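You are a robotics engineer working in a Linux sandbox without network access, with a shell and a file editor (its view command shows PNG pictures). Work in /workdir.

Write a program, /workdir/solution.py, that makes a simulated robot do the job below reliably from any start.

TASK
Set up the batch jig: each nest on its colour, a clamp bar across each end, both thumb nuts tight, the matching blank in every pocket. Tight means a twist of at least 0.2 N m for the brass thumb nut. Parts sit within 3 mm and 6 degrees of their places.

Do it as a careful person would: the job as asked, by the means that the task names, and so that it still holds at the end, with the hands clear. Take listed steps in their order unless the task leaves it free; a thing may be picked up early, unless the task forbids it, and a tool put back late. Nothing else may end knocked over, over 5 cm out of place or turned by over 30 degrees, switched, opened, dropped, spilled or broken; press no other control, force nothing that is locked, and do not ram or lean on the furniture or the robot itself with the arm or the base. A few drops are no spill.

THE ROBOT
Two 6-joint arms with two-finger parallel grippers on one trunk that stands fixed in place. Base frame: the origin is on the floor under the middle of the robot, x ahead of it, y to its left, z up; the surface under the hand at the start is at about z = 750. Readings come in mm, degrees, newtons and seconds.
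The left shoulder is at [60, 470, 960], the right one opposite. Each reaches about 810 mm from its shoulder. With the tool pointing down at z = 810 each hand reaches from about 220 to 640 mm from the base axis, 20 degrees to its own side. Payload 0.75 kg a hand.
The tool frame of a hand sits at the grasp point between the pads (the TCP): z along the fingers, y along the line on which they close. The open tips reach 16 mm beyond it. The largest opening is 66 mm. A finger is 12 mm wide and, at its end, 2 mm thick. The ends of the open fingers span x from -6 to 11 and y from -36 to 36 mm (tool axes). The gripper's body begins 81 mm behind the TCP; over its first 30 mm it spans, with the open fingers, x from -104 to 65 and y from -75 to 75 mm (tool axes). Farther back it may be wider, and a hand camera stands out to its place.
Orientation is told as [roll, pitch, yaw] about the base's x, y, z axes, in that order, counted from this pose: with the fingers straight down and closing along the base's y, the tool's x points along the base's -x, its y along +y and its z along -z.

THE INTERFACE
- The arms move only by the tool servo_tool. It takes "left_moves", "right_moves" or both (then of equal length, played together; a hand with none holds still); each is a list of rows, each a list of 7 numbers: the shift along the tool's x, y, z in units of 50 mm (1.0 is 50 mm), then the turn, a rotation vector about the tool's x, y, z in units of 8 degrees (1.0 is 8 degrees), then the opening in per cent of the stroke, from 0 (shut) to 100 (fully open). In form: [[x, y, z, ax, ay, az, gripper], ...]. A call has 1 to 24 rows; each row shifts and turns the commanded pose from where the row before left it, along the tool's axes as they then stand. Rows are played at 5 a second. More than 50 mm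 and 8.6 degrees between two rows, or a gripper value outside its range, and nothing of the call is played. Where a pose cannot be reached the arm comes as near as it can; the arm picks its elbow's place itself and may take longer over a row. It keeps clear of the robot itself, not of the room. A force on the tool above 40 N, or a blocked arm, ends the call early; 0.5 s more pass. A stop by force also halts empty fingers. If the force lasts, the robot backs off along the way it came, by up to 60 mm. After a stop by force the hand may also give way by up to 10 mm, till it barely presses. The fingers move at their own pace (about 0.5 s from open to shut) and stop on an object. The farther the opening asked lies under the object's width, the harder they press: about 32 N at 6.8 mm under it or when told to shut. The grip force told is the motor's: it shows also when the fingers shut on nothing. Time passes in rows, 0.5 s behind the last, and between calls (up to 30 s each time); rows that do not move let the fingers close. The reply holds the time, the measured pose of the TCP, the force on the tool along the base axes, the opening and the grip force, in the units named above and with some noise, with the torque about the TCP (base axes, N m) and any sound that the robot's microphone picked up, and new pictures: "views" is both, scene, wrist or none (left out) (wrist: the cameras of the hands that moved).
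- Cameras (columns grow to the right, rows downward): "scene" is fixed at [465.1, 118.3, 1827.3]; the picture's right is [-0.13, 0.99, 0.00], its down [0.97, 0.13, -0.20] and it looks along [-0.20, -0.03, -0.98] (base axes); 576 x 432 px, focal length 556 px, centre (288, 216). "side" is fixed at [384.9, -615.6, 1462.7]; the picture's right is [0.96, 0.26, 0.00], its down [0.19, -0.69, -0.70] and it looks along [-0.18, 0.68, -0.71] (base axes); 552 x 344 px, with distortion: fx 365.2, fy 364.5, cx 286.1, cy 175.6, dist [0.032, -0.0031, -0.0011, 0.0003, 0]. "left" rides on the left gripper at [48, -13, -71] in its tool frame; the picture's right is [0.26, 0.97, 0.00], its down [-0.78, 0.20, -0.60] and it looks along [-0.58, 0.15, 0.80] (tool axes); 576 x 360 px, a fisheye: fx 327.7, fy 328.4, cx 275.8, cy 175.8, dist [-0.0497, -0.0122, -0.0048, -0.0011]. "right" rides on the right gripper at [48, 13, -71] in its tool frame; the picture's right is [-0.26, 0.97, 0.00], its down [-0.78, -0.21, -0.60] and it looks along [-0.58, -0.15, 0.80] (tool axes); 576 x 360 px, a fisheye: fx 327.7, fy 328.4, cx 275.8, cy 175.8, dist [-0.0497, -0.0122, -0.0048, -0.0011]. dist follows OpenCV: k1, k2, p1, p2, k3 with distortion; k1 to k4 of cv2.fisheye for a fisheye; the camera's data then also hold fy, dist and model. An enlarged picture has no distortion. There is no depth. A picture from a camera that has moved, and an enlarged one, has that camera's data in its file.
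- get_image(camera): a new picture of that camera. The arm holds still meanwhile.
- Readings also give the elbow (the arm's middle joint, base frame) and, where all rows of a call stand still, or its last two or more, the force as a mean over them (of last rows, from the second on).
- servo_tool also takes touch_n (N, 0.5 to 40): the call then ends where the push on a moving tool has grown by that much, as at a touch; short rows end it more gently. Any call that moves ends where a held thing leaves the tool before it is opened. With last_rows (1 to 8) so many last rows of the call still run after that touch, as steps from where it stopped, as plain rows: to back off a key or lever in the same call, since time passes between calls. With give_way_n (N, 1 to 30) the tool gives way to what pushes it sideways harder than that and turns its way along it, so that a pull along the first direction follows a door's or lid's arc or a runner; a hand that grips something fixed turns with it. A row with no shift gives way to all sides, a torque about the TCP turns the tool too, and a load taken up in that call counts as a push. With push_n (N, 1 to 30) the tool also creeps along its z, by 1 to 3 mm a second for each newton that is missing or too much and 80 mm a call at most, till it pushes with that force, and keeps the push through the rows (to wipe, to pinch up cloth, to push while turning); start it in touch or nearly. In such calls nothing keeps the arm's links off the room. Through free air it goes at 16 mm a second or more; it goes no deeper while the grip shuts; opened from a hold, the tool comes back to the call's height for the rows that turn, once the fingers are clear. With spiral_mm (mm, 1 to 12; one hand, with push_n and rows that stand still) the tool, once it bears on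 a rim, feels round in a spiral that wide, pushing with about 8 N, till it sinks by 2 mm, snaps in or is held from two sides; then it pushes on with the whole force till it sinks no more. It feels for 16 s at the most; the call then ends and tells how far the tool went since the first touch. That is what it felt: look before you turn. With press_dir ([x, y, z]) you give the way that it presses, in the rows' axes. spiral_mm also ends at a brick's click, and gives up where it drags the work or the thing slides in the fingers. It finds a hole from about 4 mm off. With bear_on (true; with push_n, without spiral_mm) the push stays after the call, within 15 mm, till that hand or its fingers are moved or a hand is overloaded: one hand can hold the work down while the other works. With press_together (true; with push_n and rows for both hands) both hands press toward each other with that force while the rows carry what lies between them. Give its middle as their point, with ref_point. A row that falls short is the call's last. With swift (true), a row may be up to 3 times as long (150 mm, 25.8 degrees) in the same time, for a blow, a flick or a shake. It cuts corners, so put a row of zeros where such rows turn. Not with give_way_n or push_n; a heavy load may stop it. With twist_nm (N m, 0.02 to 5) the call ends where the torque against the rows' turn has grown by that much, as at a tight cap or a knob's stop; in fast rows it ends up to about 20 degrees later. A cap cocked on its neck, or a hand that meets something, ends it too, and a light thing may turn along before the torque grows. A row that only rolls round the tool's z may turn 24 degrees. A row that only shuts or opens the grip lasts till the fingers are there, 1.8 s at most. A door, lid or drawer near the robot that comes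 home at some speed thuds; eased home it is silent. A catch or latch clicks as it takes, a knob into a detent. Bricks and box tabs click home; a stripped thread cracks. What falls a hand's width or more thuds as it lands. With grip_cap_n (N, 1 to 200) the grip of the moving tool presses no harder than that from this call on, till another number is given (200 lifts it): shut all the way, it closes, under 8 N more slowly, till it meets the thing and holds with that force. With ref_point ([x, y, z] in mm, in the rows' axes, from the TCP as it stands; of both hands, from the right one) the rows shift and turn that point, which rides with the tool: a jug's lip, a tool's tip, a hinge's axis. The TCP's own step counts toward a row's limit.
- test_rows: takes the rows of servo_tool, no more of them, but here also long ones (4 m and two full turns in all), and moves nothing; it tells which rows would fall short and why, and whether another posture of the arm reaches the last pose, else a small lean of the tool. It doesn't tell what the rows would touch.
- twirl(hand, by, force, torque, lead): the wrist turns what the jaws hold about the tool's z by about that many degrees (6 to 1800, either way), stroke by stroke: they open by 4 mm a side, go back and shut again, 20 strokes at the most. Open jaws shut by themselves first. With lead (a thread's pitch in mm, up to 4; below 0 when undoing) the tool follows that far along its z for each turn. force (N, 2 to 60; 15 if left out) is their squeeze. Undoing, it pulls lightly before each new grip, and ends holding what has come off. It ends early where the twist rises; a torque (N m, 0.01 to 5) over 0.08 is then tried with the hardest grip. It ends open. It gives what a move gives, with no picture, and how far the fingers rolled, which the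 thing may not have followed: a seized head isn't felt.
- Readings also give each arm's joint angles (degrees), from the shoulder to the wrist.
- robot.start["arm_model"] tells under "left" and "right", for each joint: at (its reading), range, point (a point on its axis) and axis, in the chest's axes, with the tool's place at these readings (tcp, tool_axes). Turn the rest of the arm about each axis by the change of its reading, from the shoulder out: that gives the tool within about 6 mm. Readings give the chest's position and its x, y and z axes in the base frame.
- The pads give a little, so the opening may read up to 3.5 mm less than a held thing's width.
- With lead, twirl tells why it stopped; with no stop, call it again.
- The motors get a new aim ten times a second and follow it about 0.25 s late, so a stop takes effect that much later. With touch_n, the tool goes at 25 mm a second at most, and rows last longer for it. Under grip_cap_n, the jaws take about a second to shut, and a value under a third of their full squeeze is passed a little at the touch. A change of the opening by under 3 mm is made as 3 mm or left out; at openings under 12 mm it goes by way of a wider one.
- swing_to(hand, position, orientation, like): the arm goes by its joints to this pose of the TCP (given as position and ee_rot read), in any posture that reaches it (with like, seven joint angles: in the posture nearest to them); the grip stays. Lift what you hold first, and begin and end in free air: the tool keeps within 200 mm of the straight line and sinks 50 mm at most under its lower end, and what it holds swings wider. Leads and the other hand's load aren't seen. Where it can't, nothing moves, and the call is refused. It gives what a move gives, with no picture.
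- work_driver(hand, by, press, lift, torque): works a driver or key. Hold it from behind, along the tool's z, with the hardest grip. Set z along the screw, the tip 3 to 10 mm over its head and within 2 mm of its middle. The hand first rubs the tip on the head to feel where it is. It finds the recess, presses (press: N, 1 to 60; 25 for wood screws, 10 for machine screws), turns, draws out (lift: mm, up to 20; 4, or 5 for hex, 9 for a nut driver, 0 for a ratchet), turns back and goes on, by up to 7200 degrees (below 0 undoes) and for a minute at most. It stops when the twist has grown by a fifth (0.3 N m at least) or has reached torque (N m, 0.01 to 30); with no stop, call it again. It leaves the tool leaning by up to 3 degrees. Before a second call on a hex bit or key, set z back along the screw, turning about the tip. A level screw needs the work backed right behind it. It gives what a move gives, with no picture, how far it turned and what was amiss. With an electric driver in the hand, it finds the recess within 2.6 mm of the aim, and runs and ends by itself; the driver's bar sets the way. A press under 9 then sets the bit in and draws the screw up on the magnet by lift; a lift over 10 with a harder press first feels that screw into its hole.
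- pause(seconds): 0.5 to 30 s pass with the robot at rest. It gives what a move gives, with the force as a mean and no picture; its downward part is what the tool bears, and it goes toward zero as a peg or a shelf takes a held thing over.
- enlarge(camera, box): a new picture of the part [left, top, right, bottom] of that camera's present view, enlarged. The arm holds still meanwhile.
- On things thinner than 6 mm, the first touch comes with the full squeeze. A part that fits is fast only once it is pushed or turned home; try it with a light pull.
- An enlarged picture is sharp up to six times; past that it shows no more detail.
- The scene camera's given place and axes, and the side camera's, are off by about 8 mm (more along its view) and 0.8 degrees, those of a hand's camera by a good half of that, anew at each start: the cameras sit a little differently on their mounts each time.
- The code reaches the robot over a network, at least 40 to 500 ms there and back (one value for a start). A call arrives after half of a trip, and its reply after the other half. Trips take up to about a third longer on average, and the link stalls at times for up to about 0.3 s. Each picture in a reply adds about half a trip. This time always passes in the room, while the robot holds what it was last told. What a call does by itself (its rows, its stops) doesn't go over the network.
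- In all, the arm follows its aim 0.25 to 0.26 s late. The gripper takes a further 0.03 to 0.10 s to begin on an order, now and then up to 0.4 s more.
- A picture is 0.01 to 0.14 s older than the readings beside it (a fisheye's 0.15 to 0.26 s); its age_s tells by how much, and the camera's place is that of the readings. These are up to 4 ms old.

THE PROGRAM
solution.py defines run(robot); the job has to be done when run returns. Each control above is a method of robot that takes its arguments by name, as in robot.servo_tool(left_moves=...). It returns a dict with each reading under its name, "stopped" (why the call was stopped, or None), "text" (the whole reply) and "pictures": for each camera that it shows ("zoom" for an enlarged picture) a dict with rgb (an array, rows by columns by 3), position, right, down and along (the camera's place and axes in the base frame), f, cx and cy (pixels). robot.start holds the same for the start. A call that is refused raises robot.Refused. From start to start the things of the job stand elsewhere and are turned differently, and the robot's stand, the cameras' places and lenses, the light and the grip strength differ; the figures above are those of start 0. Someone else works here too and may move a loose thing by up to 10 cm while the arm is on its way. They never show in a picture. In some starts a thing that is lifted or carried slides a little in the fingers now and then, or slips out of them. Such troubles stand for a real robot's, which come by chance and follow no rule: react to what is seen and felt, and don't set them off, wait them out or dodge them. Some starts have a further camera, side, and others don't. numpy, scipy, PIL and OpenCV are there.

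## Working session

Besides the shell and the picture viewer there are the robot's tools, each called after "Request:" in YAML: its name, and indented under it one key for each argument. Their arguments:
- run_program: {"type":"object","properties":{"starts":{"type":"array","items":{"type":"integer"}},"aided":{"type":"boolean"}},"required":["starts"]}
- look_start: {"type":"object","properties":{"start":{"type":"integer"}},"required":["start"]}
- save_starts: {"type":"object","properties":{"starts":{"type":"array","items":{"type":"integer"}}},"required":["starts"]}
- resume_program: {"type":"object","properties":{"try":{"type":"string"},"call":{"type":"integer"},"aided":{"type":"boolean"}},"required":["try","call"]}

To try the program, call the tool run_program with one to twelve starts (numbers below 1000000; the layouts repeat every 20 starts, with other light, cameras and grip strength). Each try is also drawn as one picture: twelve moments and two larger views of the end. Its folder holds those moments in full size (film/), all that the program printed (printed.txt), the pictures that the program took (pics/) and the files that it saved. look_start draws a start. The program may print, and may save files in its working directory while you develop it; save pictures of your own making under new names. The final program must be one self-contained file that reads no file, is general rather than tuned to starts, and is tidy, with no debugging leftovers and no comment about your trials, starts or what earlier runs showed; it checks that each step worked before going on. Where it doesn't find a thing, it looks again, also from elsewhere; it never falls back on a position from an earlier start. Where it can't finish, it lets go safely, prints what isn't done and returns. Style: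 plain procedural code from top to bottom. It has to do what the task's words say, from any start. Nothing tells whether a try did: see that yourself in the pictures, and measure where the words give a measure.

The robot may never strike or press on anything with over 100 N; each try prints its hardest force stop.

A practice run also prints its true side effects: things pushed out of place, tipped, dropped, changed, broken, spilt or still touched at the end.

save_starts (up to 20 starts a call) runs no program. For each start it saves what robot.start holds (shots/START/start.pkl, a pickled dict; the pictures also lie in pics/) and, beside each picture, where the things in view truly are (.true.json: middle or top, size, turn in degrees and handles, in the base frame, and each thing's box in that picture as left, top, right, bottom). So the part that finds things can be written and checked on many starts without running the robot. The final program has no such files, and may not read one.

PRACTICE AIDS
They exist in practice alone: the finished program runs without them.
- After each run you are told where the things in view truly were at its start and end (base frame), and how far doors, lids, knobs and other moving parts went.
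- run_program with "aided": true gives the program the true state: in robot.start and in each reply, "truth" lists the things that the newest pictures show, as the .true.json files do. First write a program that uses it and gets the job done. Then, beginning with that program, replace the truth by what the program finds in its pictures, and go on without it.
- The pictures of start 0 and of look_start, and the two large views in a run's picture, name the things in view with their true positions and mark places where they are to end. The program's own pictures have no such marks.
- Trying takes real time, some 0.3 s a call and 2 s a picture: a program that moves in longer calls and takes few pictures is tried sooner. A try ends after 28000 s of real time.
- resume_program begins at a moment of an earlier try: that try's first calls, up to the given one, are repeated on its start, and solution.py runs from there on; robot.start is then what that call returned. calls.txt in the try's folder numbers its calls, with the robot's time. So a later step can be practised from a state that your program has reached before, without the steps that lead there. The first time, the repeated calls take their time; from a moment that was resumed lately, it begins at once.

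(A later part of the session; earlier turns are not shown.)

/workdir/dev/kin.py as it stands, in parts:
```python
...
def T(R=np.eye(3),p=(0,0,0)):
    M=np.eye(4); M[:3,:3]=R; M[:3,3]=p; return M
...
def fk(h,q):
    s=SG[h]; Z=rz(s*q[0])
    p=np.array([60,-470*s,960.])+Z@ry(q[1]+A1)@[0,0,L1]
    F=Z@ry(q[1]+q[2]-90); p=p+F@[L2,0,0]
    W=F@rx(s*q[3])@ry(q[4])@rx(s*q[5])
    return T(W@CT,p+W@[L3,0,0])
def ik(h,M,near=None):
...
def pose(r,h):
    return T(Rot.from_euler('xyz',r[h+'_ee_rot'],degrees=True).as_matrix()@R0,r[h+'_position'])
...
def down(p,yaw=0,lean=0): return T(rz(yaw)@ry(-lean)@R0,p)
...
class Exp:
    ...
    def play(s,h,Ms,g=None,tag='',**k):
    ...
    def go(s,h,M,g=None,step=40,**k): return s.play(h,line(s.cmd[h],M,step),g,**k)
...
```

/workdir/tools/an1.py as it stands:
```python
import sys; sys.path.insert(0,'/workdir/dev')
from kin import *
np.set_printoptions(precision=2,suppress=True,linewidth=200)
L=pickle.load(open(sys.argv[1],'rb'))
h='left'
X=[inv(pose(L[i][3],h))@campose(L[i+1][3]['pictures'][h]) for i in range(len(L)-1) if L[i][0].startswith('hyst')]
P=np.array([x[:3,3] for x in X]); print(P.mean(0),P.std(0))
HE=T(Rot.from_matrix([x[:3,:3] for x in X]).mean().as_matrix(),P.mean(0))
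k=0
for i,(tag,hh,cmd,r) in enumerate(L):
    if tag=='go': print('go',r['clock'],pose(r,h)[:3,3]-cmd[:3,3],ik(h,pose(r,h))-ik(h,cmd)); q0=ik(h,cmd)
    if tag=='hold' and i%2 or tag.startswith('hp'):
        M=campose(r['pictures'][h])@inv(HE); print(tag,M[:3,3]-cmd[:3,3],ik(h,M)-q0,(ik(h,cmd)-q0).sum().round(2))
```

```bash
cd /workdir; python3 tools/an1.py runs/006_start20/log.pkl
```

```text
[ 49.08 -12.05 -71.46] [0.19 0.15 0.15]
go 4.2 [-0.9  3.1  0.1] [-0.13 -0.25  0.42 -0.3   0.15  0.01]
hold [-0.25  2.3   0.08] [-0.13 -0.18  0.29 -0.22  0.04  0.02] 0.0
hold [-0.09  2.04  0.11] [-0.13 -0.18  0.28 -0.19 -0.02  0.03] 0.0
hold [-0.08  2.02  0.11] [-0.13 -0.18  0.29 -0.19 -0.04  0.02] 0.0
hold [0.03 1.91 0.12] [-0.12 -0.16  0.26 -0.19 -0.04  0.03] 0.0
hold [0.03 1.91 0.12] [-0.12 -0.17  0.26 -0.18 -0.05  0.03] 0.0
hold [0.14 1.8  0.13] [-0.12 -0.15  0.23 -0.18 -0.04  0.02] 0.0
hold [0.15 1.79 0.13] [-0.12 -0.15  0.23 -0.18 -0.05  0.02] 0.0
hold [0.25 1.78 0.13] [-0.13 -0.14  0.21 -0.18 -0.05  0.01] 0.0
hold [0.26 1.67 0.14] [-0.12 -0.13  0.2  -0.18 -0.05  0.03] 0.0
hold [0.37 1.67 0.14] [-0.13 -0.12  0.18 -0.18 -0.05  0.01] 0.0
hold [0.37 1.66 0.14] [-0.13 -0.13  0.19 -0.17 -0.06  0.01] 0.0
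hold [0.3  1.89 0.05] [-0.13 -0.15  0.25 -0.21 -0.09  0.02] 0.0
hold [0.4  1.88 0.06] [-0.14 -0.14  0.22 -0.2  -0.09  0.01] 0.0
hold [0.4  1.88 0.06] [-0.14 -0.14  0.23 -0.2  -0.09  0.  ] 0.0
hold [0.41 1.77 0.06] [-0.13 -0.13  0.21 -0.2  -0.09  0.01] 0.0
go 17.4 [-0.6  2.9 -1.1] [-0.13 -0.2   0.6  -0.17 -0.13 -0.27]
hold [ 0.06  2.01 -0.94] [-0.11 -0.04  0.28 -0.18 -0.03 -0.22] 0.0
hold [ 0.18  1.9  -0.93] [-0.1  -0.02  0.24 -0.18 -0.03 -0.22] 0.0
hold [ 0.3   1.78 -0.83] [-0.1  -0.01  0.19 -0.18 -0.01 -0.22] 0.0
hold [ 0.32  1.67 -0.82] [-0.09 -0.    0.18 -0.19 -0.02 -0.21] 0.0
hold [ 0.43  1.56 -0.81] [-0.09  0.02  0.13 -0.19 -0.01 -0.21] 0.0
hold [ 0.44  1.56 -0.71] [-0.1  -0.    0.15 -0.18 -0.02 -0.2 ] 0.0
hold [ 0.55  1.55 -0.7 ] [-0.1   0.01  0.13 -0.18 -0.03 -0.21] 0.0
hold [ 0.55  1.44 -0.7 ] [-0.09  0.02  0.11 -0.18 -0.03 -0.2 ] 0.0
hold [ 0.66  1.33 -0.69] [-0.09  0.04  0.06 -0.18 -0.01 -0.2 ] 0.0
hold [ 0.67  1.33 -0.68] [-0.09  0.04  0.07 -0.18 -0.02 -0.2 ] 0.0
hold [ 0.78  1.22 -0.68] [-0.09  0.06  0.02 -0.18 -0.01 -0.2 ] 0.0
hold [ 0.79  1.12 -0.67] [-0.08  0.07 -0.   -0.18 -0.   -0.19] 0.0
hold [ 0.8   1.11 -0.67] [-0.08  0.07  0.01 -0.19 -0.01 -0.19] 0.0
hold [ 0.8   1.11 -0.67] [-0.08  0.07  0.01 -0.19 -0.01 -0.19] 0.0
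hold [ 0.91  1.01 -0.67] [-0.08  0.09 -0.04 -0.19  0.   -0.18] 0.0
go 30.2 [ -2.1   3.4 -15.7] [-0.06  1.52  0.37 -0.17 -0.27 -0.12]
hold [ -2.35   3.59 -15.45] [-0.05  1.51  0.35 -0.2  -0.15 -0.07] 0.0
hold [ -2.32   3.47 -15.14] [-0.04  1.48  0.33 -0.2  -0.13 -0.06] 0.0
hold [ -1.9    3.33 -15.03] [-0.07  1.54  0.21 -0.18 -0.09 -0.08] 0.0
hold [ -1.86   3.19 -14.71] [-0.06  1.5   0.2  -0.18 -0.1  -0.08] 0.0
hold [ -1.78   3.03 -14.17] [-0.04  1.45  0.19 -0.2  -0.1  -0.09] 0.0
hold [ -1.74   2.9  -13.85] [-0.04  1.42  0.18 -0.2  -0.09 -0.08] 0.0
hold [ -1.6    2.76 -13.63] [-0.03  1.42  0.14 -0.2  -0.1  -0.08] 0.0
hold [ -1.5    2.44 -13.33] [-0.02  1.44  0.04 -0.18 -0.04 -0.06] 0.0
hold [ -1.36   2.3  -13.11] [-0.02  1.44  0.   -0.18 -0.04 -0.06] 0.0
hold [ -1.2    2.26 -12.88] [-0.03  1.41  0.01 -0.2  -0.08 -0.06] 0.0
hold [ -1.17   2.13 -12.67] [-0.02  1.39 -0.   -0.2  -0.08 -0.06] 0.0
hold [ -1.03   2.   -12.45] [-0.02  1.39 -0.04 -0.2  -0.07 -0.06] 0.0
hold [ -1.02   1.99 -12.44] [-0.01  1.39 -0.05 -0.2  -0.07 -0.07] 0.0
hold [ -1.     1.86 -12.22] [-0.01  1.37 -0.06 -0.2  -0.07 -0.07] 0.0
hold [ -0.87   1.74 -12.01] [-0.    1.38 -0.11 -0.2  -0.05 -0.07] 0.0
hp4 [ -0.7    1.39 -11.41] [ 0.    1.31 -0.11 -0.18 -0.02 -0.03] 0.1
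hp4 [ -1.71   2.11 -10.8 ] [ 0.03  1.23 -0.09 -0.2   0.45 -0.02] 0.2
hp4 [ -1.45   1.87 -10.5 ] [ 0.03  1.21 -0.11 -0.2   0.49 -0.02] 0.3
hp4 [ -1.06   1.62 -10.28] [ 0.02  1.2  -0.13 -0.2   0.49 -0.03] 0.4
hp4 [ -0.87   1.45 -10.07] [ 0.02  1.13 -0.05 -0.2   0.44 -0.03] 0.5
hp4 [-1.43  2.01 -9.92] [ 0.01  1.13 -0.07 -0.2   0.8  -0.01] 0.6
hp4 [-1.14  1.76 -9.61] [ 0.01  1.1  -0.07 -0.2   0.81 -0.02] 0.7
hp4 [-0.76  1.4  -9.41] [ 0.01  1.1  -0.12 -0.2   0.83 -0.02] 0.8
hp4 [-0.47  1.02 -9.3 ] [ 0.02  1.1  -0.14 -0.2   0.82 -0.04] 0.9
hp4 [-1.15  1.78 -8.88] [ 0.01  1.04 -0.11 -0.19  1.2  -0.05] 1.0
hp4 [-0.75  1.52 -8.67] [ 0.    1.02 -0.12 -0.19  1.2  -0.06] 1.1
hp4 [-0.3   1.1  -8.42] [ 0.    0.98 -0.1  -0.19  1.11 -0.05] 1.2
hp4 [-0.43  1.25 -8.42] [ 0.    1.02 -0.18 -0.19  1.36 -0.05] 1.3
hp4 [-0.17  1.01 -8.22] [ 0.    1.   -0.18 -0.19  1.37 -0.05] 1.4
hp4 [ 0.46  0.39 -8.25] [-0.    0.97 -0.11 -0.17  1.14 -0.06] 1.5
hp4 [ 0.2   0.63 -8.25] [-0.    0.97 -0.12 -0.18  1.14 -0.06] 1.4
hp4 [-0.06  0.96 -8.14] [-0.01  0.95 -0.09 -0.17  1.14 -0.07] 1.3
hp4 [-0.59  1.35 -7.96] [-0.    0.93 -0.09 -0.17  1.24 -0.06] 1.2
hp4 [-0.72  1.58 -7.85] [-0.01  0.93 -0.11 -0.18  1.23 -0.07] 1.1
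hp4 [-1.3   1.93 -7.4 ] [ 0.01  0.94 -0.21 -0.19  1.47 -0.06] 1.0
hp4 [-0.5   1.16 -6.72] [ 0.02  0.91 -0.31 -0.2   1.21 -0.03] 0.9
hp4 [-0.63  1.27 -6.5 ] [ 0.02  0.91 -0.36 -0.2   1.23 -0.03] 0.8
hp4 [-0.76  1.48 -6.38] [ 0.01  0.91 -0.37 -0.21  1.22 -0.04] 0.7
hp4 [-0.39  1.56 -5.27] [-0.03  0.92 -0.62 -0.19  1.42 -0.09] 0.6
hp4 [ 0.58  0.26 -5.24] [ 0.01  0.83 -0.47 -0.21  0.69 -0.03] 0.5
hp4 [ 0.32  0.59 -5.24] [ 0.    0.82 -0.45 -0.21  0.68 -0.04] 0.4
hp4 [ 0.06  0.83 -5.24] [ 0.    0.82 -0.45 -0.21  0.68 -0.04] 0.3
hp4 [-0.34  1.2  -5.15] [ 0.    0.8  -0.44 -0.2   0.73 -0.04] 0.2
hp4 [-0.48  1.42 -5.04] [-0.    0.81 -0.46 -0.21  0.74 -0.04] 0.1
hp4 [-0.74  1.65 -4.85] [-0.    0.79 -0.47 -0.21  0.76 -0.04] 0.0
hp2 [-0.26  1.3  -4.25] [-0.01  0.79 -0.5  -0.2   0.77 -0.05] 0.1
hp2 [ 1.06  0.57 -3.93] [-0.05  0.82 -0.53 -0.21  0.52 -0.07] 0.2
hp2 [ 1.33  0.33 -3.43] [-0.05  0.8  -0.48 -0.21  0.51 -0.07] 0.3
hp2 [ 1.7   0.   -2.94] [-0.05  0.8  -0.49 -0.21  0.52 -0.07] 0.4
hp2 [ 2.78 -1.14 -2.25] [-0.04  0.86 -0.63 -0.2   0.4  -0.08] 0.5
hp2 [ 2.41 -1.12 -3.08] [-0.01  0.82 -0.29 -0.21  0.16 -0.04] 0.6
hp2 [ 2.59 -0.68 -3.74] [-0.06  0.84 -0.1  -0.21  0.05 -0.1 ] 0.7
hp2 [ 0.6   0.62 -3.79] [-0.01  0.83  0.05 -0.23  0.66 -0.05] 0.8
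hp2 [ 1.1   0.25 -3.19] [-0.02  0.83  0.03 -0.23  0.67 -0.05] 0.9
hp2 [ 2.2 -0.5 -3.1] [-0.04  0.84  0.08 -0.21  0.36 -0.07] 1.0
hp2 [ 2.57 -0.73 -2.61] [-0.05  0.84  0.09 -0.22  0.37 -0.07] 1.1
hp2 [ 2.14 -0.89 -3.53] [-0.01  0.79  0.47 -0.21  0.04 -0.04] 1.2
hp2 [ 1.01  0.46 -5.5 ] [-0.04  0.75  1.04 -0.21 -0.14 -0.07] 1.3
hp2 [ 1.4   0.11 -5.01] [-0.04  0.74  1.05 -0.21 -0.16 -0.07] 1.4
hp2 [ 1.67 -0.13 -4.54] [-0.04  0.72  1.09 -0.21 -0.16 -0.06] 1.5
hp2 [ 1.28  0.23 -5.03] [-0.04  0.73  1.08 -0.21 -0.14 -0.07] 1.4
hp2 [ 0.57  0.88 -5.48] [-0.04  0.73  1.08 -0.21 -0.02 -0.07] 1.3
hp2 [-0.09  1.52 -5.8 ] [-0.03  0.71  1.08 -0.23  0.1  -0.08] 1.2
hp2 [-0.69  2.06 -6.14] [-0.03  0.72  1.03 -0.23  0.26 -0.08] 1.1
hp2 [-0.65  1.98 -4.91] [-0.03  0.7   0.72 -0.22  0.56 -0.08] 1.0
hp2 [-0.59  1.96 -3.99] [-0.04  0.67  0.49 -0.2   0.75 -0.09] 0.9
hp2 [ 0.26  1.22 -3.05] [-0.04  0.73  0.08 -0.22  0.86 -0.07] 0.8
hp2 [ 0.31  1.15 -3.48] [-0.04  0.75  0.02 -0.22  0.76 -0.07] 0.7
hp2 [-0.04  1.44 -3.97] [-0.04  0.73  0.06 -0.21  0.69 -0.08] 0.6
hp2 [-0.31  1.67 -4.35] [-0.04  0.74  0.02 -0.2   0.71 -0.08] 0.5
hp2 [-0.56  1.98 -4.83] [-0.05  0.75  0.01 -0.2   0.68 -0.09] 0.4
hp2 [ 0.78  0.91 -5.1 ] [-0.05  0.72  0.   -0.23  0.07 -0.07] 0.3
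hp2 [ 0.44  1.11 -5.58] [-0.04  0.71  0.01 -0.23  0.02 -0.07] 0.2
hp2 [-0.12  1.62 -5.91] [-0.04  0.71 -0.01 -0.23  0.13 -0.07] 0.1
hp2 [-1.    2.53 -6.12] [-0.05  0.69 -0.04 -0.22  0.39 -0.1 ] 0.0
hp0 [-0.45  2.99 -5.92] [-0.06  0.69 -0.07 -0.23  0.42 -0.1 ] 0.07
hp0 [ 0.    3.34 -5.8 ] [-0.05  0.68 -0.08 -0.22  0.4  -0.1 ] 0.14
hp0 [ 0.39  3.85 -5.62] [-0.05  0.69 -0.13 -0.23  0.49 -0.1 ] 0.21
hp0 [ 0.77  4.01 -5.38] [-0.02  0.68 -0.16 -0.24  0.49 -0.06] 0.28
hp0 [ 1.32  4.38 -5.18] [-0.02  0.67 -0.19 -0.24  0.49 -0.02] 0.35
hp0 [ 1.78  4.73 -5.06] [-0.01  0.67 -0.2  -0.24  0.49 -0.02] 0.42
hp0 [ 1.63  4.27 -4.97] [ 0.11  0.7  -0.28 -0.23  0.53 -0.05] 0.49
hp0 [ 1.49  3.96 -4.88] [ 0.21  0.72 -0.33 -0.23  0.57 -0.05] 0.56
hp0 [ 1.94  4.3  -4.76] [ 0.22  0.71 -0.34 -0.23  0.56 -0.05] 0.63
hp0 [ 1.55  4.12 -4.49] [ 0.33  0.69 -0.37 -0.22  0.65 -0.05] 0.7
hp0 [ 2.02  4.46 -4.28] [ 0.34  0.68 -0.38 -0.23  0.65 -0.05] 0.77
hp0 [ 1.88  3.92 -4.17] [ 0.47  0.72 -0.49 -0.23  0.71 -0.05] 0.84
hp0 [ 1.7   3.46 -3.93] [ 0.59  0.71 -0.51 -0.25  0.7  -0.05] 0.91
hp0 [ 2.17  3.8  -3.81] [ 0.6   0.7  -0.52 -0.25  0.69 -0.04] 0.98
hp0 [ 1.84  3.13 -3.71] [ 0.75  0.72 -0.57 -0.24  0.69 -0.02] 1.05
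hp0 [ 1.43  2.54 -3.6 ] [ 0.76  0.71 -0.59 -0.24  0.69 -0.02] 0.98
hp0 [ 1.19  1.79 -3.55] [ 0.77  0.71 -0.59 -0.24  0.6  -0.02] 0.91
hp0 [ 1.17  1.09 -3.6 ] [ 0.75  0.72 -0.6  -0.23  0.47 -0.05] 0.84
hp0 [ 0.73  0.62 -3.6 ] [ 0.75  0.72 -0.6  -0.23  0.47 -0.05] 0.77
hp0 [ 0.    0.66 -3.5 ] [ 0.74  0.76 -0.7  -0.25  0.76 -0.06] 0.7
hp0 [-0.31  0.16 -3.38] [ 0.73  0.76 -0.72 -0.25  0.76 -0.07] 0.63
hp0 [-0.25 -1.08 -3.23] [ 0.76  0.7  -0.64 -0.25  0.42 -0.04] 0.56
hp0 [-0.58 -1.44 -3.22] [ 0.74  0.7  -0.64 -0.25  0.42 -0.05] 0.49
hp0 [-0.14 -1.31 -3.13] [ 0.63  0.74 -0.73 -0.25  0.46 -0.03] 0.42
hp0 [-0.47 -1.67 -3.13] [ 0.61  0.73 -0.72 -0.25  0.46 -0.03] 0.35
hp0 [-0.9  -2.04 -3.13] [ 0.6   0.72 -0.69 -0.25  0.44 -0.03] 0.28
hp0 [-0.57 -1.28 -3.02] [ 0.45  0.66 -0.61 -0.25  0.43 -0.04] 0.21
hp0 [-0.9  -1.65 -3.02] [ 0.43  0.66 -0.6  -0.25  0.42 -0.04] 0.14
hp0 [-0.43 -1.21 -3.01] [ 0.29  0.66 -0.6  -0.26  0.41 -0.03] 0.07
hp0 [-0.76 -1.57 -3.01] [ 0.28  0.66 -0.6  -0.27  0.4  -0.03] 0.0
```

```bash
cd /workdir; cat > dev/e4.py <<'E'
def run(robot):
    np.set_printoptions(precision=2,suppress=True,linewidth=200)
    e=Exp(robot); rng=np.random.default_rng(0)
    e.go('right',down([250,-400,1000]))
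    h='left'
    def err(M):
        A=pose(e.r,h); return np.r_[A[:3,3]-M[:3,3],Rot.from_matrix(A[:3,:3]@M[:3,:3].T).as_rotvec(degrees=True)]
    for p,yaw in (([440,190,850],0),([470,90,850],-80)):
        M0=down(p,yaw); e.go(h,T(p=(0,0,30))@M0); e.go(h,M0)
        print('zero rows')
        for k in range(6): e.play(h,[M0]); print(err(M0),ik(h,pose(e.r,h))-ik(h,M0))
        for name,det,up in (('vertical',np.zeros(6),25),('joint',np.array([1.,0,0,1,0,1]),25)):
          for steps in ((1,.3,0,0),(1,.6,.3,.15,.05,0,0)):
            print(name,steps); E=[]
            for k in range(8):
                M=T(p=rng.uniform(-2,2,3))@M0; M[:3,:3]=Rot.from_rotvec(rng.uniform(-.5,.5,3),degrees=True).as_matrix()@M[:3,:3]
                Ms=[fk(h,ik(h,T(p=(0,0,up*s))@M)+det*min(1,s*1.5)) for s in (1,)+steps]
                e.play(h,Ms); E.append(err(M)); a=ik(h,pose(e.r,h))-ik(h,M)
                N=T(p=(0,0,-5))@M; e.play(h,[N,N]); print(E[-1],a,'then down',err(N)-E[-1])
            print(' std',np.std(E,0))
E
cat dev/kin.py dev/e4.py > solution.py
```

```text
(no output)
```

Request:
run_program:
  starts: [20]
  aided: true

```text
start 20: the program ran to its end; ended at 210 s after 145 calls; force stops 0; side effects: none; picture: runs/007_start20/film.png
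truly, at the start (base frame, mm): jig plate middle [440.0, 190.0, 771.0], turned -90.0 degrees; red nest middle [387.0, 433.0, 755.0], turned 2.0 degrees; brass seal middle [340.0, 32.0, 762.0], turned 48.0 degrees; brass seal middle [305.0, -242.0, 762.0], turned -84.0 degrees; brass seal middle [451.0, -235.0, 762.0], turned 89.0 degrees; blue nest middle [427.0, 521.0, 755.0], turned -4.0 degrees; aluminium cube middle [340.0, -122.0, 762.0], turned -159.0 degrees; aluminium cube middle [355.0, -295.0, 762.0], turned -92.0 degrees; aluminium cube middle [315.0, -173.0, 762.0], turned 86.0 degrees; green nest middle [404.0, 363.0, 755.0], turned -3.0 degrees; copper hexagon middle [394.0, 3.0, 762.0], turned -178.0 degrees; copper hexagon middle [343.0, -38.0, 762.0], turned -83.0 degrees; copper hexagon middle [444.0, 15.0, 762.0], turned 176.0 degrees; clamp bar middle [467.0, -120.0, 755.0], turned 15.0 degrees; clamp bar middle [453.0, -178.0, 755.0], turned 6.0 degrees; brass thumb nut middle [325.0, 114.0, 760.0], turned -112.0 degrees
truly, at the end (base frame, mm): jig plate middle [440.0, 190.0, 771.0], turned -90.0 degrees; red nest middle [387.0, 433.0, 755.0], turned 2.0 degrees; brass seal middle [340.0, 32.0, 762.0], turned 48.0 degrees; brass seal middle [305.0, -242.0, 762.0], turned -84.0 degrees; brass seal middle [451.0, -235.0, 762.0], turned 89.0 degrees; blue nest middle [427.0, 521.0, 755.0], turned -4.0 degrees; aluminium cube middle [340.0, -122.0, 762.0], turned -159.0 degrees; aluminium cube middle [355.0, -295.0, 762.0], turned -92.0 degrees; aluminium cube middle [315.0, -173.0, 762.0], turned 86.0 degrees; green nest middle [404.0, 363.0, 755.0], turned -3.0 degrees; copper hexagon middle [394.0, 3.0, 762.0], turned -178.0 degrees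; copper hexagon middle [343.0, -38.0, 762.0], turned -83.0 degrees; copper hexagon middle [444.0, 15.0, 762.0], turned 176.0 degrees; clamp bar middle [467.0, -120.0, 755.0], turned 15.0 degrees; clamp bar middle [453.0, -178.0, 755.0], turned 6.0 degrees; brass thumb nut middle [325.0, 114.0, 760.0], turned -112.0 degrees
1.41  6.54 -0.12 -0.21 -0.28] [ 0.04 -0.08 -1.13 -0.05  0.97 -0.23] then down [ 0.4 -0.2  0.3  0.   0.   0. ]
[ 2.22  1.1   3.88  0.05 -0.11 -0.15] [-0.2  -0.   -0.75 -0.12  0.7  -0.33] then down [ 0.9  -0.8   2.7  -0.26 -0.25 -0.  ]
[ 2.84 -0.    3.44  0.16 -0.13 -0.17] [-0.12  0.42 -1.47 -0.21  1.06 -0.26] then down [-0.5  0.4  0.8  0.   0.   0. ]
 std [0.52 1.15 2.03 0.16 0.15 0.17]
joint (1, 0.3, 0, 0)
[ 0.02 -2.18  4.93 -0.13 -0.28  0.07] [ 0.2  -0.15 -0.68 -0.1   0.53  0.29] then down [ 0.1   0.6   0.7  -0.08 -0.12  0.  ]
[ 1.01 -1.65  4.61 -0.08 -0.43 -0.03] [ 0.13 -0.1  -0.7  -0.23  0.44  0.15] then down [ 0.7  -0.5   1.8  -0.18 -0.13  0.  ]
[ 0.81 -1.93  5.34 -0.08 -0.25  0.07] [ 0.13  0.01 -1.05 -0.11  0.81  0.22] then down [ 0.5  -0.5   0.9  -0.08 -0.12  0.  ]
[ 0.57 -1.85  6.11  0.06 -0.3  -0.09] [ 0.19 -0.05 -1.09 -0.25  0.96  0.14] then down [ 0.4  -0.7   0.7  -0.08 -0.12  0.  ]
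[-1.31 -1.36  4.85 -0.14 -0.21  0.02] [ 0.21 -0.53  0.06 -0.05  0.22  0.24] then down [ 0.9 -0.5  0.8  0.   0.   0. ]
[-0.16 -0.85  1.24  0.26 -0.05  0.01] [ 0.16  0.19 -0.6  -0.23  0.55  0.22] then down [ 0.3  -0.4   3.7  -0.26 -0.25  0.  ]
[ 0.42 -1.21  4.4   0.12 -0.42 -0.03] [ 0.2  -0.15 -0.57 -0.38  0.5   0.24] then down [ 1.1  -0.4   1.6  -0.18 -0.13  0.  ]
[-0.17 -1.   -0.85  0.2   0.19  0.02] [ 0.09  0.46 -0.72 -0.02  0.53  0.12] then down [ 1.2  -0.8   4.3  -0.34 -0.37  0.  ]
 std [0.69 0.44 2.22 0.15 0.19 0.05]
joint (1, 0.6, 0.3, 0.15, 0.05, 0, 0)
[-0.86 -1.63  1.01  0.23  0.03  0.09] [ 0.23  0.24 -0.66 -0.15  0.6   0.35] then down [ 1.   -0.9   4.2  -0.26 -0.25  0.  ]
[ 1.03 -1.28  3.55  0.22 -0.29 -0.17] [ 0.15  0.18 -1.04 -0.37  0.79  0.06] then down [ 0.4  -0.7   3.1  -0.26 -0.25  0.  ]
[-1.28 -2.67  4.81  0.17 -0.22  0.  ] [ 0.39 -0.08 -0.78 -0.28  0.81  0.45] then down [ 1.   -0.9   1.5  -0.26 -0.25  0.  ]
[ 0.05 -3.05  5.94 -0.3  -0.43 -0.24] [ 0.25 -0.25 -0.69 -0.08  0.41  0.02] then down [ 0.3   0.4  -1.    0.07  0.21  0.  ]
[-0.09 -2.04 -0.11  0.11 -0.    0.08] [ 0.19  0.44 -0.82 -0.09  0.46  0.29] then down [ 1.4  -0.5   4.6  -0.36 -0.26  0.  ]
[ 0.58 -2.16  3.9   0.11 -0.1   0.11] [ 0.18  0.32 -1.37 -0.16  1.05  0.32] then down [ 0.9  -0.7   2.7  -0.18 -0.13  0.  ]
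[ 0.87 -2.    1.23  0.04  0.06  0.05] [ 0.09  0.54 -1.27  0.01  0.8   0.12] then down [ 0.6  -0.4   2.6  -0.26 -0.25 -0.  ]
[ 0.02 -1.91  4.24 -0.02 -0.3  -0.06] [ 0.21 -0.11 -0.62 -0.19  0.49  0.19] then down [ 0.9  -0.6   1.6  -0.28 -0.15  0.  ]
 std [0.75 0.52 1.98 0.16 0.17 0.12]
```

```bash
cd /workdir; cat runs/007_start20/printed.txt
```

```text
zero rows
[ 3.3  0.3  4.1 -0.2 -0.6 -0. ] [-0.18 -0.29 -0.36 -0.22  0.05 -0.09]
[ 3.1  0.4  3.8 -0.2 -0.5 -0. ] [-0.2  -0.26 -0.36 -0.15  0.09 -0.14]
[ 3.   0.4  3.7 -0.2 -0.5 -0. ] [-0.2  -0.26 -0.33 -0.15  0.07 -0.13]
[ 3.   0.3  3.6 -0.2 -0.5 -0. ] [-0.19 -0.24 -0.34 -0.15  0.06 -0.12]
[ 2.9  0.4  3.4 -0.2 -0.5 -0. ] [-0.19 -0.25 -0.29 -0.15  0.01 -0.12]
[ 2.8  0.4  3.2 -0.2 -0.4 -0. ] [-0.21 -0.2  -0.34 -0.08  0.09 -0.17]
vertical (1, 0.3, 0, 0)
[ 3.55 -1.78  4.34 -0.01 -0.52 -0.11] [ 0.04  0.04 -1.   -0.33  0.54  0.09] then down [-0.7  0.8  0.5  0.   0.   0. ]
[ 4.17 -1.62  5.03 -0.34 -0.52  0.1 ] [-0.13 -0.06 -0.97 -0.04  0.42 -0.02] then down [-0.1  0.3 -0.7  0.1  0.1  0. ]
[ 3.67 -1.13  4.98 -0.08 -0.46 -0.24] [-0.06 -0.05 -0.98 -0.24  0.61 -0.19] then down [-0.2  0.5 -0.2  0.1  0.1 -0. ]
[ 3.7  -0.79  4.69 -0.12 -0.57 -0.15] [-0.09 -0.14 -0.76 -0.27  0.36 -0.11] then down [-0.6  0.7  0.2 -0.   0.1  0. ]
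[ 4.04  0.47  5.01 -0.28 -0.49 -0.15] [-0.31 -0.25 -0.63 -0.07  0.32 -0.43] then down [ 0.2 -0.4 -0.5 -0.1 -0.1 -0. ]
[ 3.45  0.34  4.56 -0.12 -0.33  0.19] [-0.24 -0.16 -0.7  -0.1   0.52 -0.01] then down [ 0.4 -0.2  0.9 -0.  -0.1 -0. ]
[ 3.16 -0.86  5.46  0.04 -0.77  0.18] [ 0.06 -0.31 -0.63 -0.55  0.34  0.49] then down [ 0.3 -0.3 -0.3  0.   0.   0. ]
[ 4.02 -0.65  5.13 -0.19 -0.63 -0.12] [-0.13 -0.19 -0.75 -0.24  0.33 -0.15] then down [ 0.4 -0.5 -0.6 -0.   0.1  0. ]
 std [0.32 0.76 0.33 0.12 0.12 0.16]
vertical (1, 0.6, 0.3, 0.15, 0.05, 0, 0)
[ 2.56 -2.73  5.25 -0.14 -0.47 -0.06] [ 0.15 -0.1  -0.94 -0.19  0.58  0.18] then down [-0.1  0.4 -0.5 -0.  -0.1 -0. ]
[ 4.16 -0.3   5.8  -0.3  -0.73 -0.05] [-0.19 -0.36 -0.6  -0.21  0.19 -0.15] then down [ 0.3  0.1 -0.3  0.1  0.1  0. ]
[ 4.18 -0.79  5.44  0.02 -0.6  -0.27] [-0.07 -0.1  -0.99 -0.41  0.62 -0.16] then down [-0.5  0.6  0.6  0.   0.   0. ]
[ 1.6  -2.47  6.54 -0.1  -0.93 -0.23] [ 0.33 -0.59 -0.37 -0.53  0.14  0.34] then down [ 0.6 -0.4 -1.   0.   0.   0. ]
[ 1.94 -3.02  5.5  -0.22 -0.72 -0.2 ] [ 0.26 -0.33 -0.59 -0.28  0.21  0.19] then down [-0.1  0.  -1.   0.   0.   0. ]
[ 2.2  -2.44  5.67 -0.2  -0.43  0.01] [ 0.12 -0.21 -0.84 -0.11  0.59  0.18] then down [ 0.8 -0.3 -0.2  0.  -0.1 -0. ]
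[ 3.94 -0.94  6.26 -0.43 -0.61 -0.23] [-0.19 -0.35 -0.71 -0.02  0.31 -0.41] then down [ 0.2 -0.2 -0.4  0.1  0.   0. ]
[ 2.59 -3.17  5.94 -0.16 -0.68 -0.06] [ 0.24 -0.22 -0.88 -0.3   0.46  0.31] then down [-0.6  0.3 -0.3 -0.1 -0.   0. ]
 std [0.98 1.05 0.41 0.13 0.15 0.1 ]
joint (1, 0.3, 0, 0)
[ 1.1  -3.39  7.34 -0.02 -0.58  0.07] [ 0.39 -0.42 -0.83 -0.36  0.77  0.61] then down [ 0.1  0.  -0.3 -0.  -0.1 -0. ]
[ 0.89 -3.19  6.34 -0.14 -0.54 -0.23] [ 0.34 -0.42 -0.62 -0.24  0.52  0.21] then down [ 0.7 -0.5 -0.1  0.   0.   0. ]
[ 0.64 -4.03  7.04 -0.33 -0.31 -0.01] [ 0.32 -0.38 -0.83  0.08  0.76  0.27] then down [ 0.1  0.2 -0.3  0.   0.   0. ]
[ 0.57 -3.35  5.98  0.03 -0.54 -0.07] [ 0.43 -0.34 -0.67 -0.39  0.59  0.54] then down [0.6 0.1 0.2 0.  0.  0. ]
[ 1.52 -2.92  5.34 -0.06 -0.26  0.06] [ 0.22 -0.1  -0.97 -0.12  0.82  0.32] then down [ 0.7 -0.4  0.5 -0.1  0.  -0. ]
[ 2.05 -2.5   4.4  -0.29 -0.59  0.15] [ 0.15 -0.23 -0.53 -0.13  0.12  0.35] then down [ 0.6  0.1  1.1  0.  -0.1 -0. ]
[ 2.46 -3.34  5.95 -0.31 -0.52 -0.03] [ 0.17 -0.19 -0.93 -0.06  0.52  0.18] then down [ 0.   0.2  0.5 -0.  -0.1 -0.1]
[ 2.06 -3.58  5.89  0.   -0.55 -0.15] [ 0.34 -0.11 -1.05 -0.36  0.73  0.35] then down [ 0.1 -0.2  0.2 -0.1 -0.1  0. ]
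 std [0.67 0.42 0.87 0.14 0.12 0.11]
joint (1, 0.6, 0.3, 0.15, 0.05, 0, 0)
[ 1.77 -3.14  5.83 -0.22 -0.52  0.07] [ 0.23 -0.27 -0.77 -0.15  0.5   0.37] then down [-0.6  0.4 -0.2  0.   0.   0. ]
[ 1.16 -4.26  6.09 -0.35 -0.68  0.09] [ 0.38 -0.39 -0.62 -0.15  0.26  0.54] then down [ 0.2  0.2  0.  -0.   0.1  0. ]
[-0.38 -2.91  4.94  0.04  0.02  0.07] [ 0.32 -0.16 -0.78 -0.03  0.97  0.41] then down [ 1.7 -1.2  0.5 -0.2 -0.3 -0. ]
[ 1.14 -2.91  6.4  -0.3  -0.47  0.03] [ 0.22 -0.44 -0.59 -0.04  0.47  0.27] then down [ 0.5  0.  -0.1 -0.1 -0.  -0. ]
[ 0.97 -3.24  5.62 -0.2  -0.52  0.02] [ 0.31 -0.34 -0.6  -0.17  0.41  0.39] then down [ 0.2 -0.1 -0.5  0.   0.   0. ]
[ 1.58 -2.25  4.23  0.04 -0.32 -0.15] [ 0.2  -0.06 -0.8  -0.25  0.62  0.16] then down [ 0.3 -0.2  1.8 -0.2 -0.1  0. ]
[ 0.66 -3.69  5.44 -0.47 -0.51  0.13] [ 0.28 -0.42 -0.42  0.08  0.14  0.37] then down [0.2 0.6 0.2 0.  0.  0. ]
[ 1.42 -3.04  5.85 -0.18 -0.29  0.17] [ 0.21 -0.21 -0.88 -0.04  0.75  0.4 ] then down [-0.1 -0.1  0.3  0.   0.   0. ]
 std [0.63 0.56 0.64 0.17 0.2  0.09]
zero rows
[ 3.3   1.8   3.2   0.23 -0.16  0.5 ] [-0.26  0.19 -0.99 -0.29  0.84  0.29]
[ 3.2   1.8   3.1   0.23 -0.16  0.5 ] [-0.26  0.18 -0.94 -0.29  0.8   0.3 ]
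[ 3.1   1.7   3.    0.23 -0.16  0.5 ] [-0.24  0.18 -0.93 -0.29  0.79  0.31]
[ 3.1   1.7   2.9   0.23 -0.16  0.5 ] [-0.24  0.19 -0.92 -0.29  0.77  0.31]
[ 3.    1.6   2.8   0.23 -0.16  0.5 ] [-0.23  0.19 -0.91 -0.29  0.76  0.33]
[ 3.    1.6   2.7   0.23 -0.16  0.5 ] [-0.23  0.2  -0.9  -0.29  0.74  0.33]
vertical (1, 0.3, 0, 0)
[ 2.31  1.24  2.07  0.17 -0.28 -0.07] [-0.14  0.03 -0.46 -0.32  0.34 -0.16] then down [ 0.7  -1.    2.9  -0.26 -0.25  0.  ]
[ 1.19 -3.06  5.82 -0.03 -0.54 -0.19] [ 0.27  0.1  -1.32 -0.35  0.8   0.15] then down [ 0.2   0.   -0.3  -0.08 -0.12  0.  ]
[ 1.19 -1.11  3.25  0.18 -0.35 -0.44] [ 0.13  0.14 -0.9  -0.38  0.63 -0.23] then down [ 0.6  -0.5   2.9  -0.28 -0.15  0.  ]
[ 3.49  1.15  3.85 -0.12 -0.18 -0.2 ] [-0.32  0.05 -0.85 -0.03  0.58 -0.51] then down [ 0.1  -0.1   1.7  -0.1  -0.02  0.  ]
[ 1.41 -1.49  5.55 -0.17 -0.4   0.07] [ 0.07 -0.12 -0.86 -0.15  0.57  0.17] then down [ 0.3   0.    0.    0.02 -0.1  -0.  ]
[3.81 0.82 2.72 0.06 0.04 0.04] [-0.32  0.55 -1.57 -0.02  1.09 -0.28] then down [-0.3   0.5   1.3  -0.08 -0.12 -0.  ]
[ 2.01 -0.47  4.06  0.06 -0.11 -0.39] [-0.06  0.24 -1.25 -0.12  0.97 -0.43] then down [-0.1   0.    1.   -0.08 -0.12  0.  ]
[ 3.03  1.78  1.31  0.16 -0.31 -0.19] [-0.23  0.08 -0.41 -0.34  0.21 -0.35] then down [ 1.   -1.    4.   -0.26 -0.25  0.  ]
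 std [0.97 1.56 1.48 0.13 0.17 0.17]
vertical (1, 0.6, 0.3, 0.15, 0.05, 0, 0)
[ 1.37 -0.35  2.4   0.41 -0.24  0.3 ] [ 0.1   0.3  -1.04 -0.48  0.84  0.49] then down [ 0.7  -0.5   3.6  -0.16 -0.23  0.  ]
[ 1.58 -0.15  5.04  0.06 -0.42 -0.03] [ 0.02 -0.2  -0.6  -0.34  0.54  0.06] then down [ 0.3 -0.3  0.2  0.   0.   0. ]
[ 1.42 -2.52  5.46 -0.01 -0.49 -0.19] [ 0.21  0.12 -1.29 -0.34  0.8   0.09] then down [ 0.   0.  -0.3  0.   0.   0. ]
[ 1.57 -1.36  3.5   0.18 -0.3  -0.23] [ 0.11  0.29 -1.23 -0.34  0.84 -0.04] then down [0.1 0.3 1.8 0.  0.  0. ]
[ 2.15  0.93 -0.57  0.31 -0.02  0.  ] [-0.13  0.47 -0.79 -0.25  0.51 -0.08] then down [ 0.1  -0.1   2.3  -0.08 -0.12  0.  ]
[ 1.22 -1.41  6.54 -0.12 -0.21 -0.28] [ 0.04 -0.08 -1.13 -0.05  0.97 -0.23] then down [ 0.4 -0.2  0.3  0.   0.   0. ]
[ 2.22  1.1   3.88  0.05 -0.11 -0.15] [-0.2  -0.   -0.75 -0.12  0.7  -0.33] then down [ 0.9  -0.8   2.7  -0.26 -0.25 -0.  ]
[ 2.84 -0.    3.44  0.16 -0.13 -0.17] [-0.12  0.42 -1.47 -0.21  1.06 -0.26] then down [-0.5  0.4  0.8  0.   0.   0. ]
 std [0.52 1.15 2.03 0.16 0.15 0.17]
joint (1, 0.3, 0, 0)
[ 0.02 -2.18  4.93 -0.13 -0.28  0.07] [ 0.2  -0.15 -0.68 -0.1   0.53  0.29] then down [ 0.1   0.6   0.7  -0.08 -0.12  0.  ]
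[ 1.01 -1.65  4.61 -0.08 -0.43 -0.03] [ 0.13 -0.1  -0.7  -0.23  0.44  0.15] then down [ 0.7  -0.5   1.8  -0.18 -0.13  0.  ]
[ 0.81 -1.93  5.34 -0.08 -0.25  0.07] [ 0.13  0.01 -1.05 -0.11  0.81  0.22] then down [ 0.5  -0.5   0.9  -0.08 -0.12  0.  ]
[ 0.57 -1.85  6.11  0.06 -0.3  -0.09] [ 0.19 -0.05 -1.09 -0.25  0.96  0.14] then down [ 0.4  -0.7   0.7  -0.08 -0.12  0.  ]
[-1.31 -1.36  4.85 -0.14 -0.21  0.02] [ 0.21 -0.53  0.06 -0.05  0.22  0.24] then down [ 0.9 -0.5  0.8  0.   0.   0. ]
[-0.16 -0.85  1.24  0.26 -0.05  0.01] [ 0.16  0.19 -0.6  -0.23  0.55  0.22] then down [ 0.3  -0.4   3.7  -0.26 -0.25  0.  ]
[ 0.42 -1.21  4.4   0.12 -0.42 -0.03] [ 0.2  -0.15 -0.57 -0.38  0.5   0.24] then down [ 1.1  -0.4   1.6  -0.18 -0.13  0.  ]
[-0.17 -1.   -0.85  0.2   0.19  0.02] [ 0.09  0.46 -0.72 -0.02  0.53  0.12] then down [ 1.2  -0.8   4.3  -0.34 -0.37  0.  ]
 std [0.69 0.44 2.22 0.15 0.19 0.05]
joint (1, 0.6, 0.3, 0.15, 0.05, 0, 0)
[-0.86 -1.63  1.01  0.23  0.03  0.09] [ 0.23  0.24 -0.66 -0.15  0.6   0.35] then down [ 1.   -0.9   4.2  -0.26 -0.25  0.  ]
[ 1.03 -1.28  3.55  0.22 -0.29 -0.17] [ 0.15  0.18 -1.04 -0.37  0.79  0.06] then down [ 0.4  -0.7   3.1  -0.26 -0.25  0.  ]
[-1.28 -2.67  4.81  0.17 -0.22  0.  ] [ 0.39 -0.08 -0.78 -0.28  0.81  0.45] then down [ 1.   -0.9   1.5  -0.26 -0.25  0.  ]
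[ 0.05 -3.05  5.94 -0.3  -0.43 -0.24] [ 0.25 -0.25 -0.69 -0.08  0.41  0.02] then down [ 0.3   0.4  -1.    0.07  0.21  0.  ]
[-0.09 -2.04 -0.11  0.11 -0.    0.08] [ 0.19  0.44 -0.82 -0.09  0.46  0.29] then down [ 1.4  -0.5   4.6  -0.36 -0.26  0.  ]
[ 0.58 -2.16  3.9   0.11 -0.1   0.11] [ 0.18  0.32 -1.37 -0.16  1.05  0.32] then down [ 0.9  -0.7   2.7  -0.18 -0.13  0.  ]
[ 0.87 -2.    1.23  0.04  0.06  0.05] [ 0.09  0.54 -1.27  0.01  0.8   0.12] then down [ 0.6  -0.4   2.6  -0.26 -0.25 -0.  ]
[ 0.02 -1.91  4.24 -0.02 -0.3  -0.06] [ 0.21 -0.11 -0.62 -0.19  0.49  0.19] then down [ 0.9  -0.6   1.6  -0.28 -0.15  0.  ]
 std [0.75 0.52 1.98 0.16 0.17 0.12]
```

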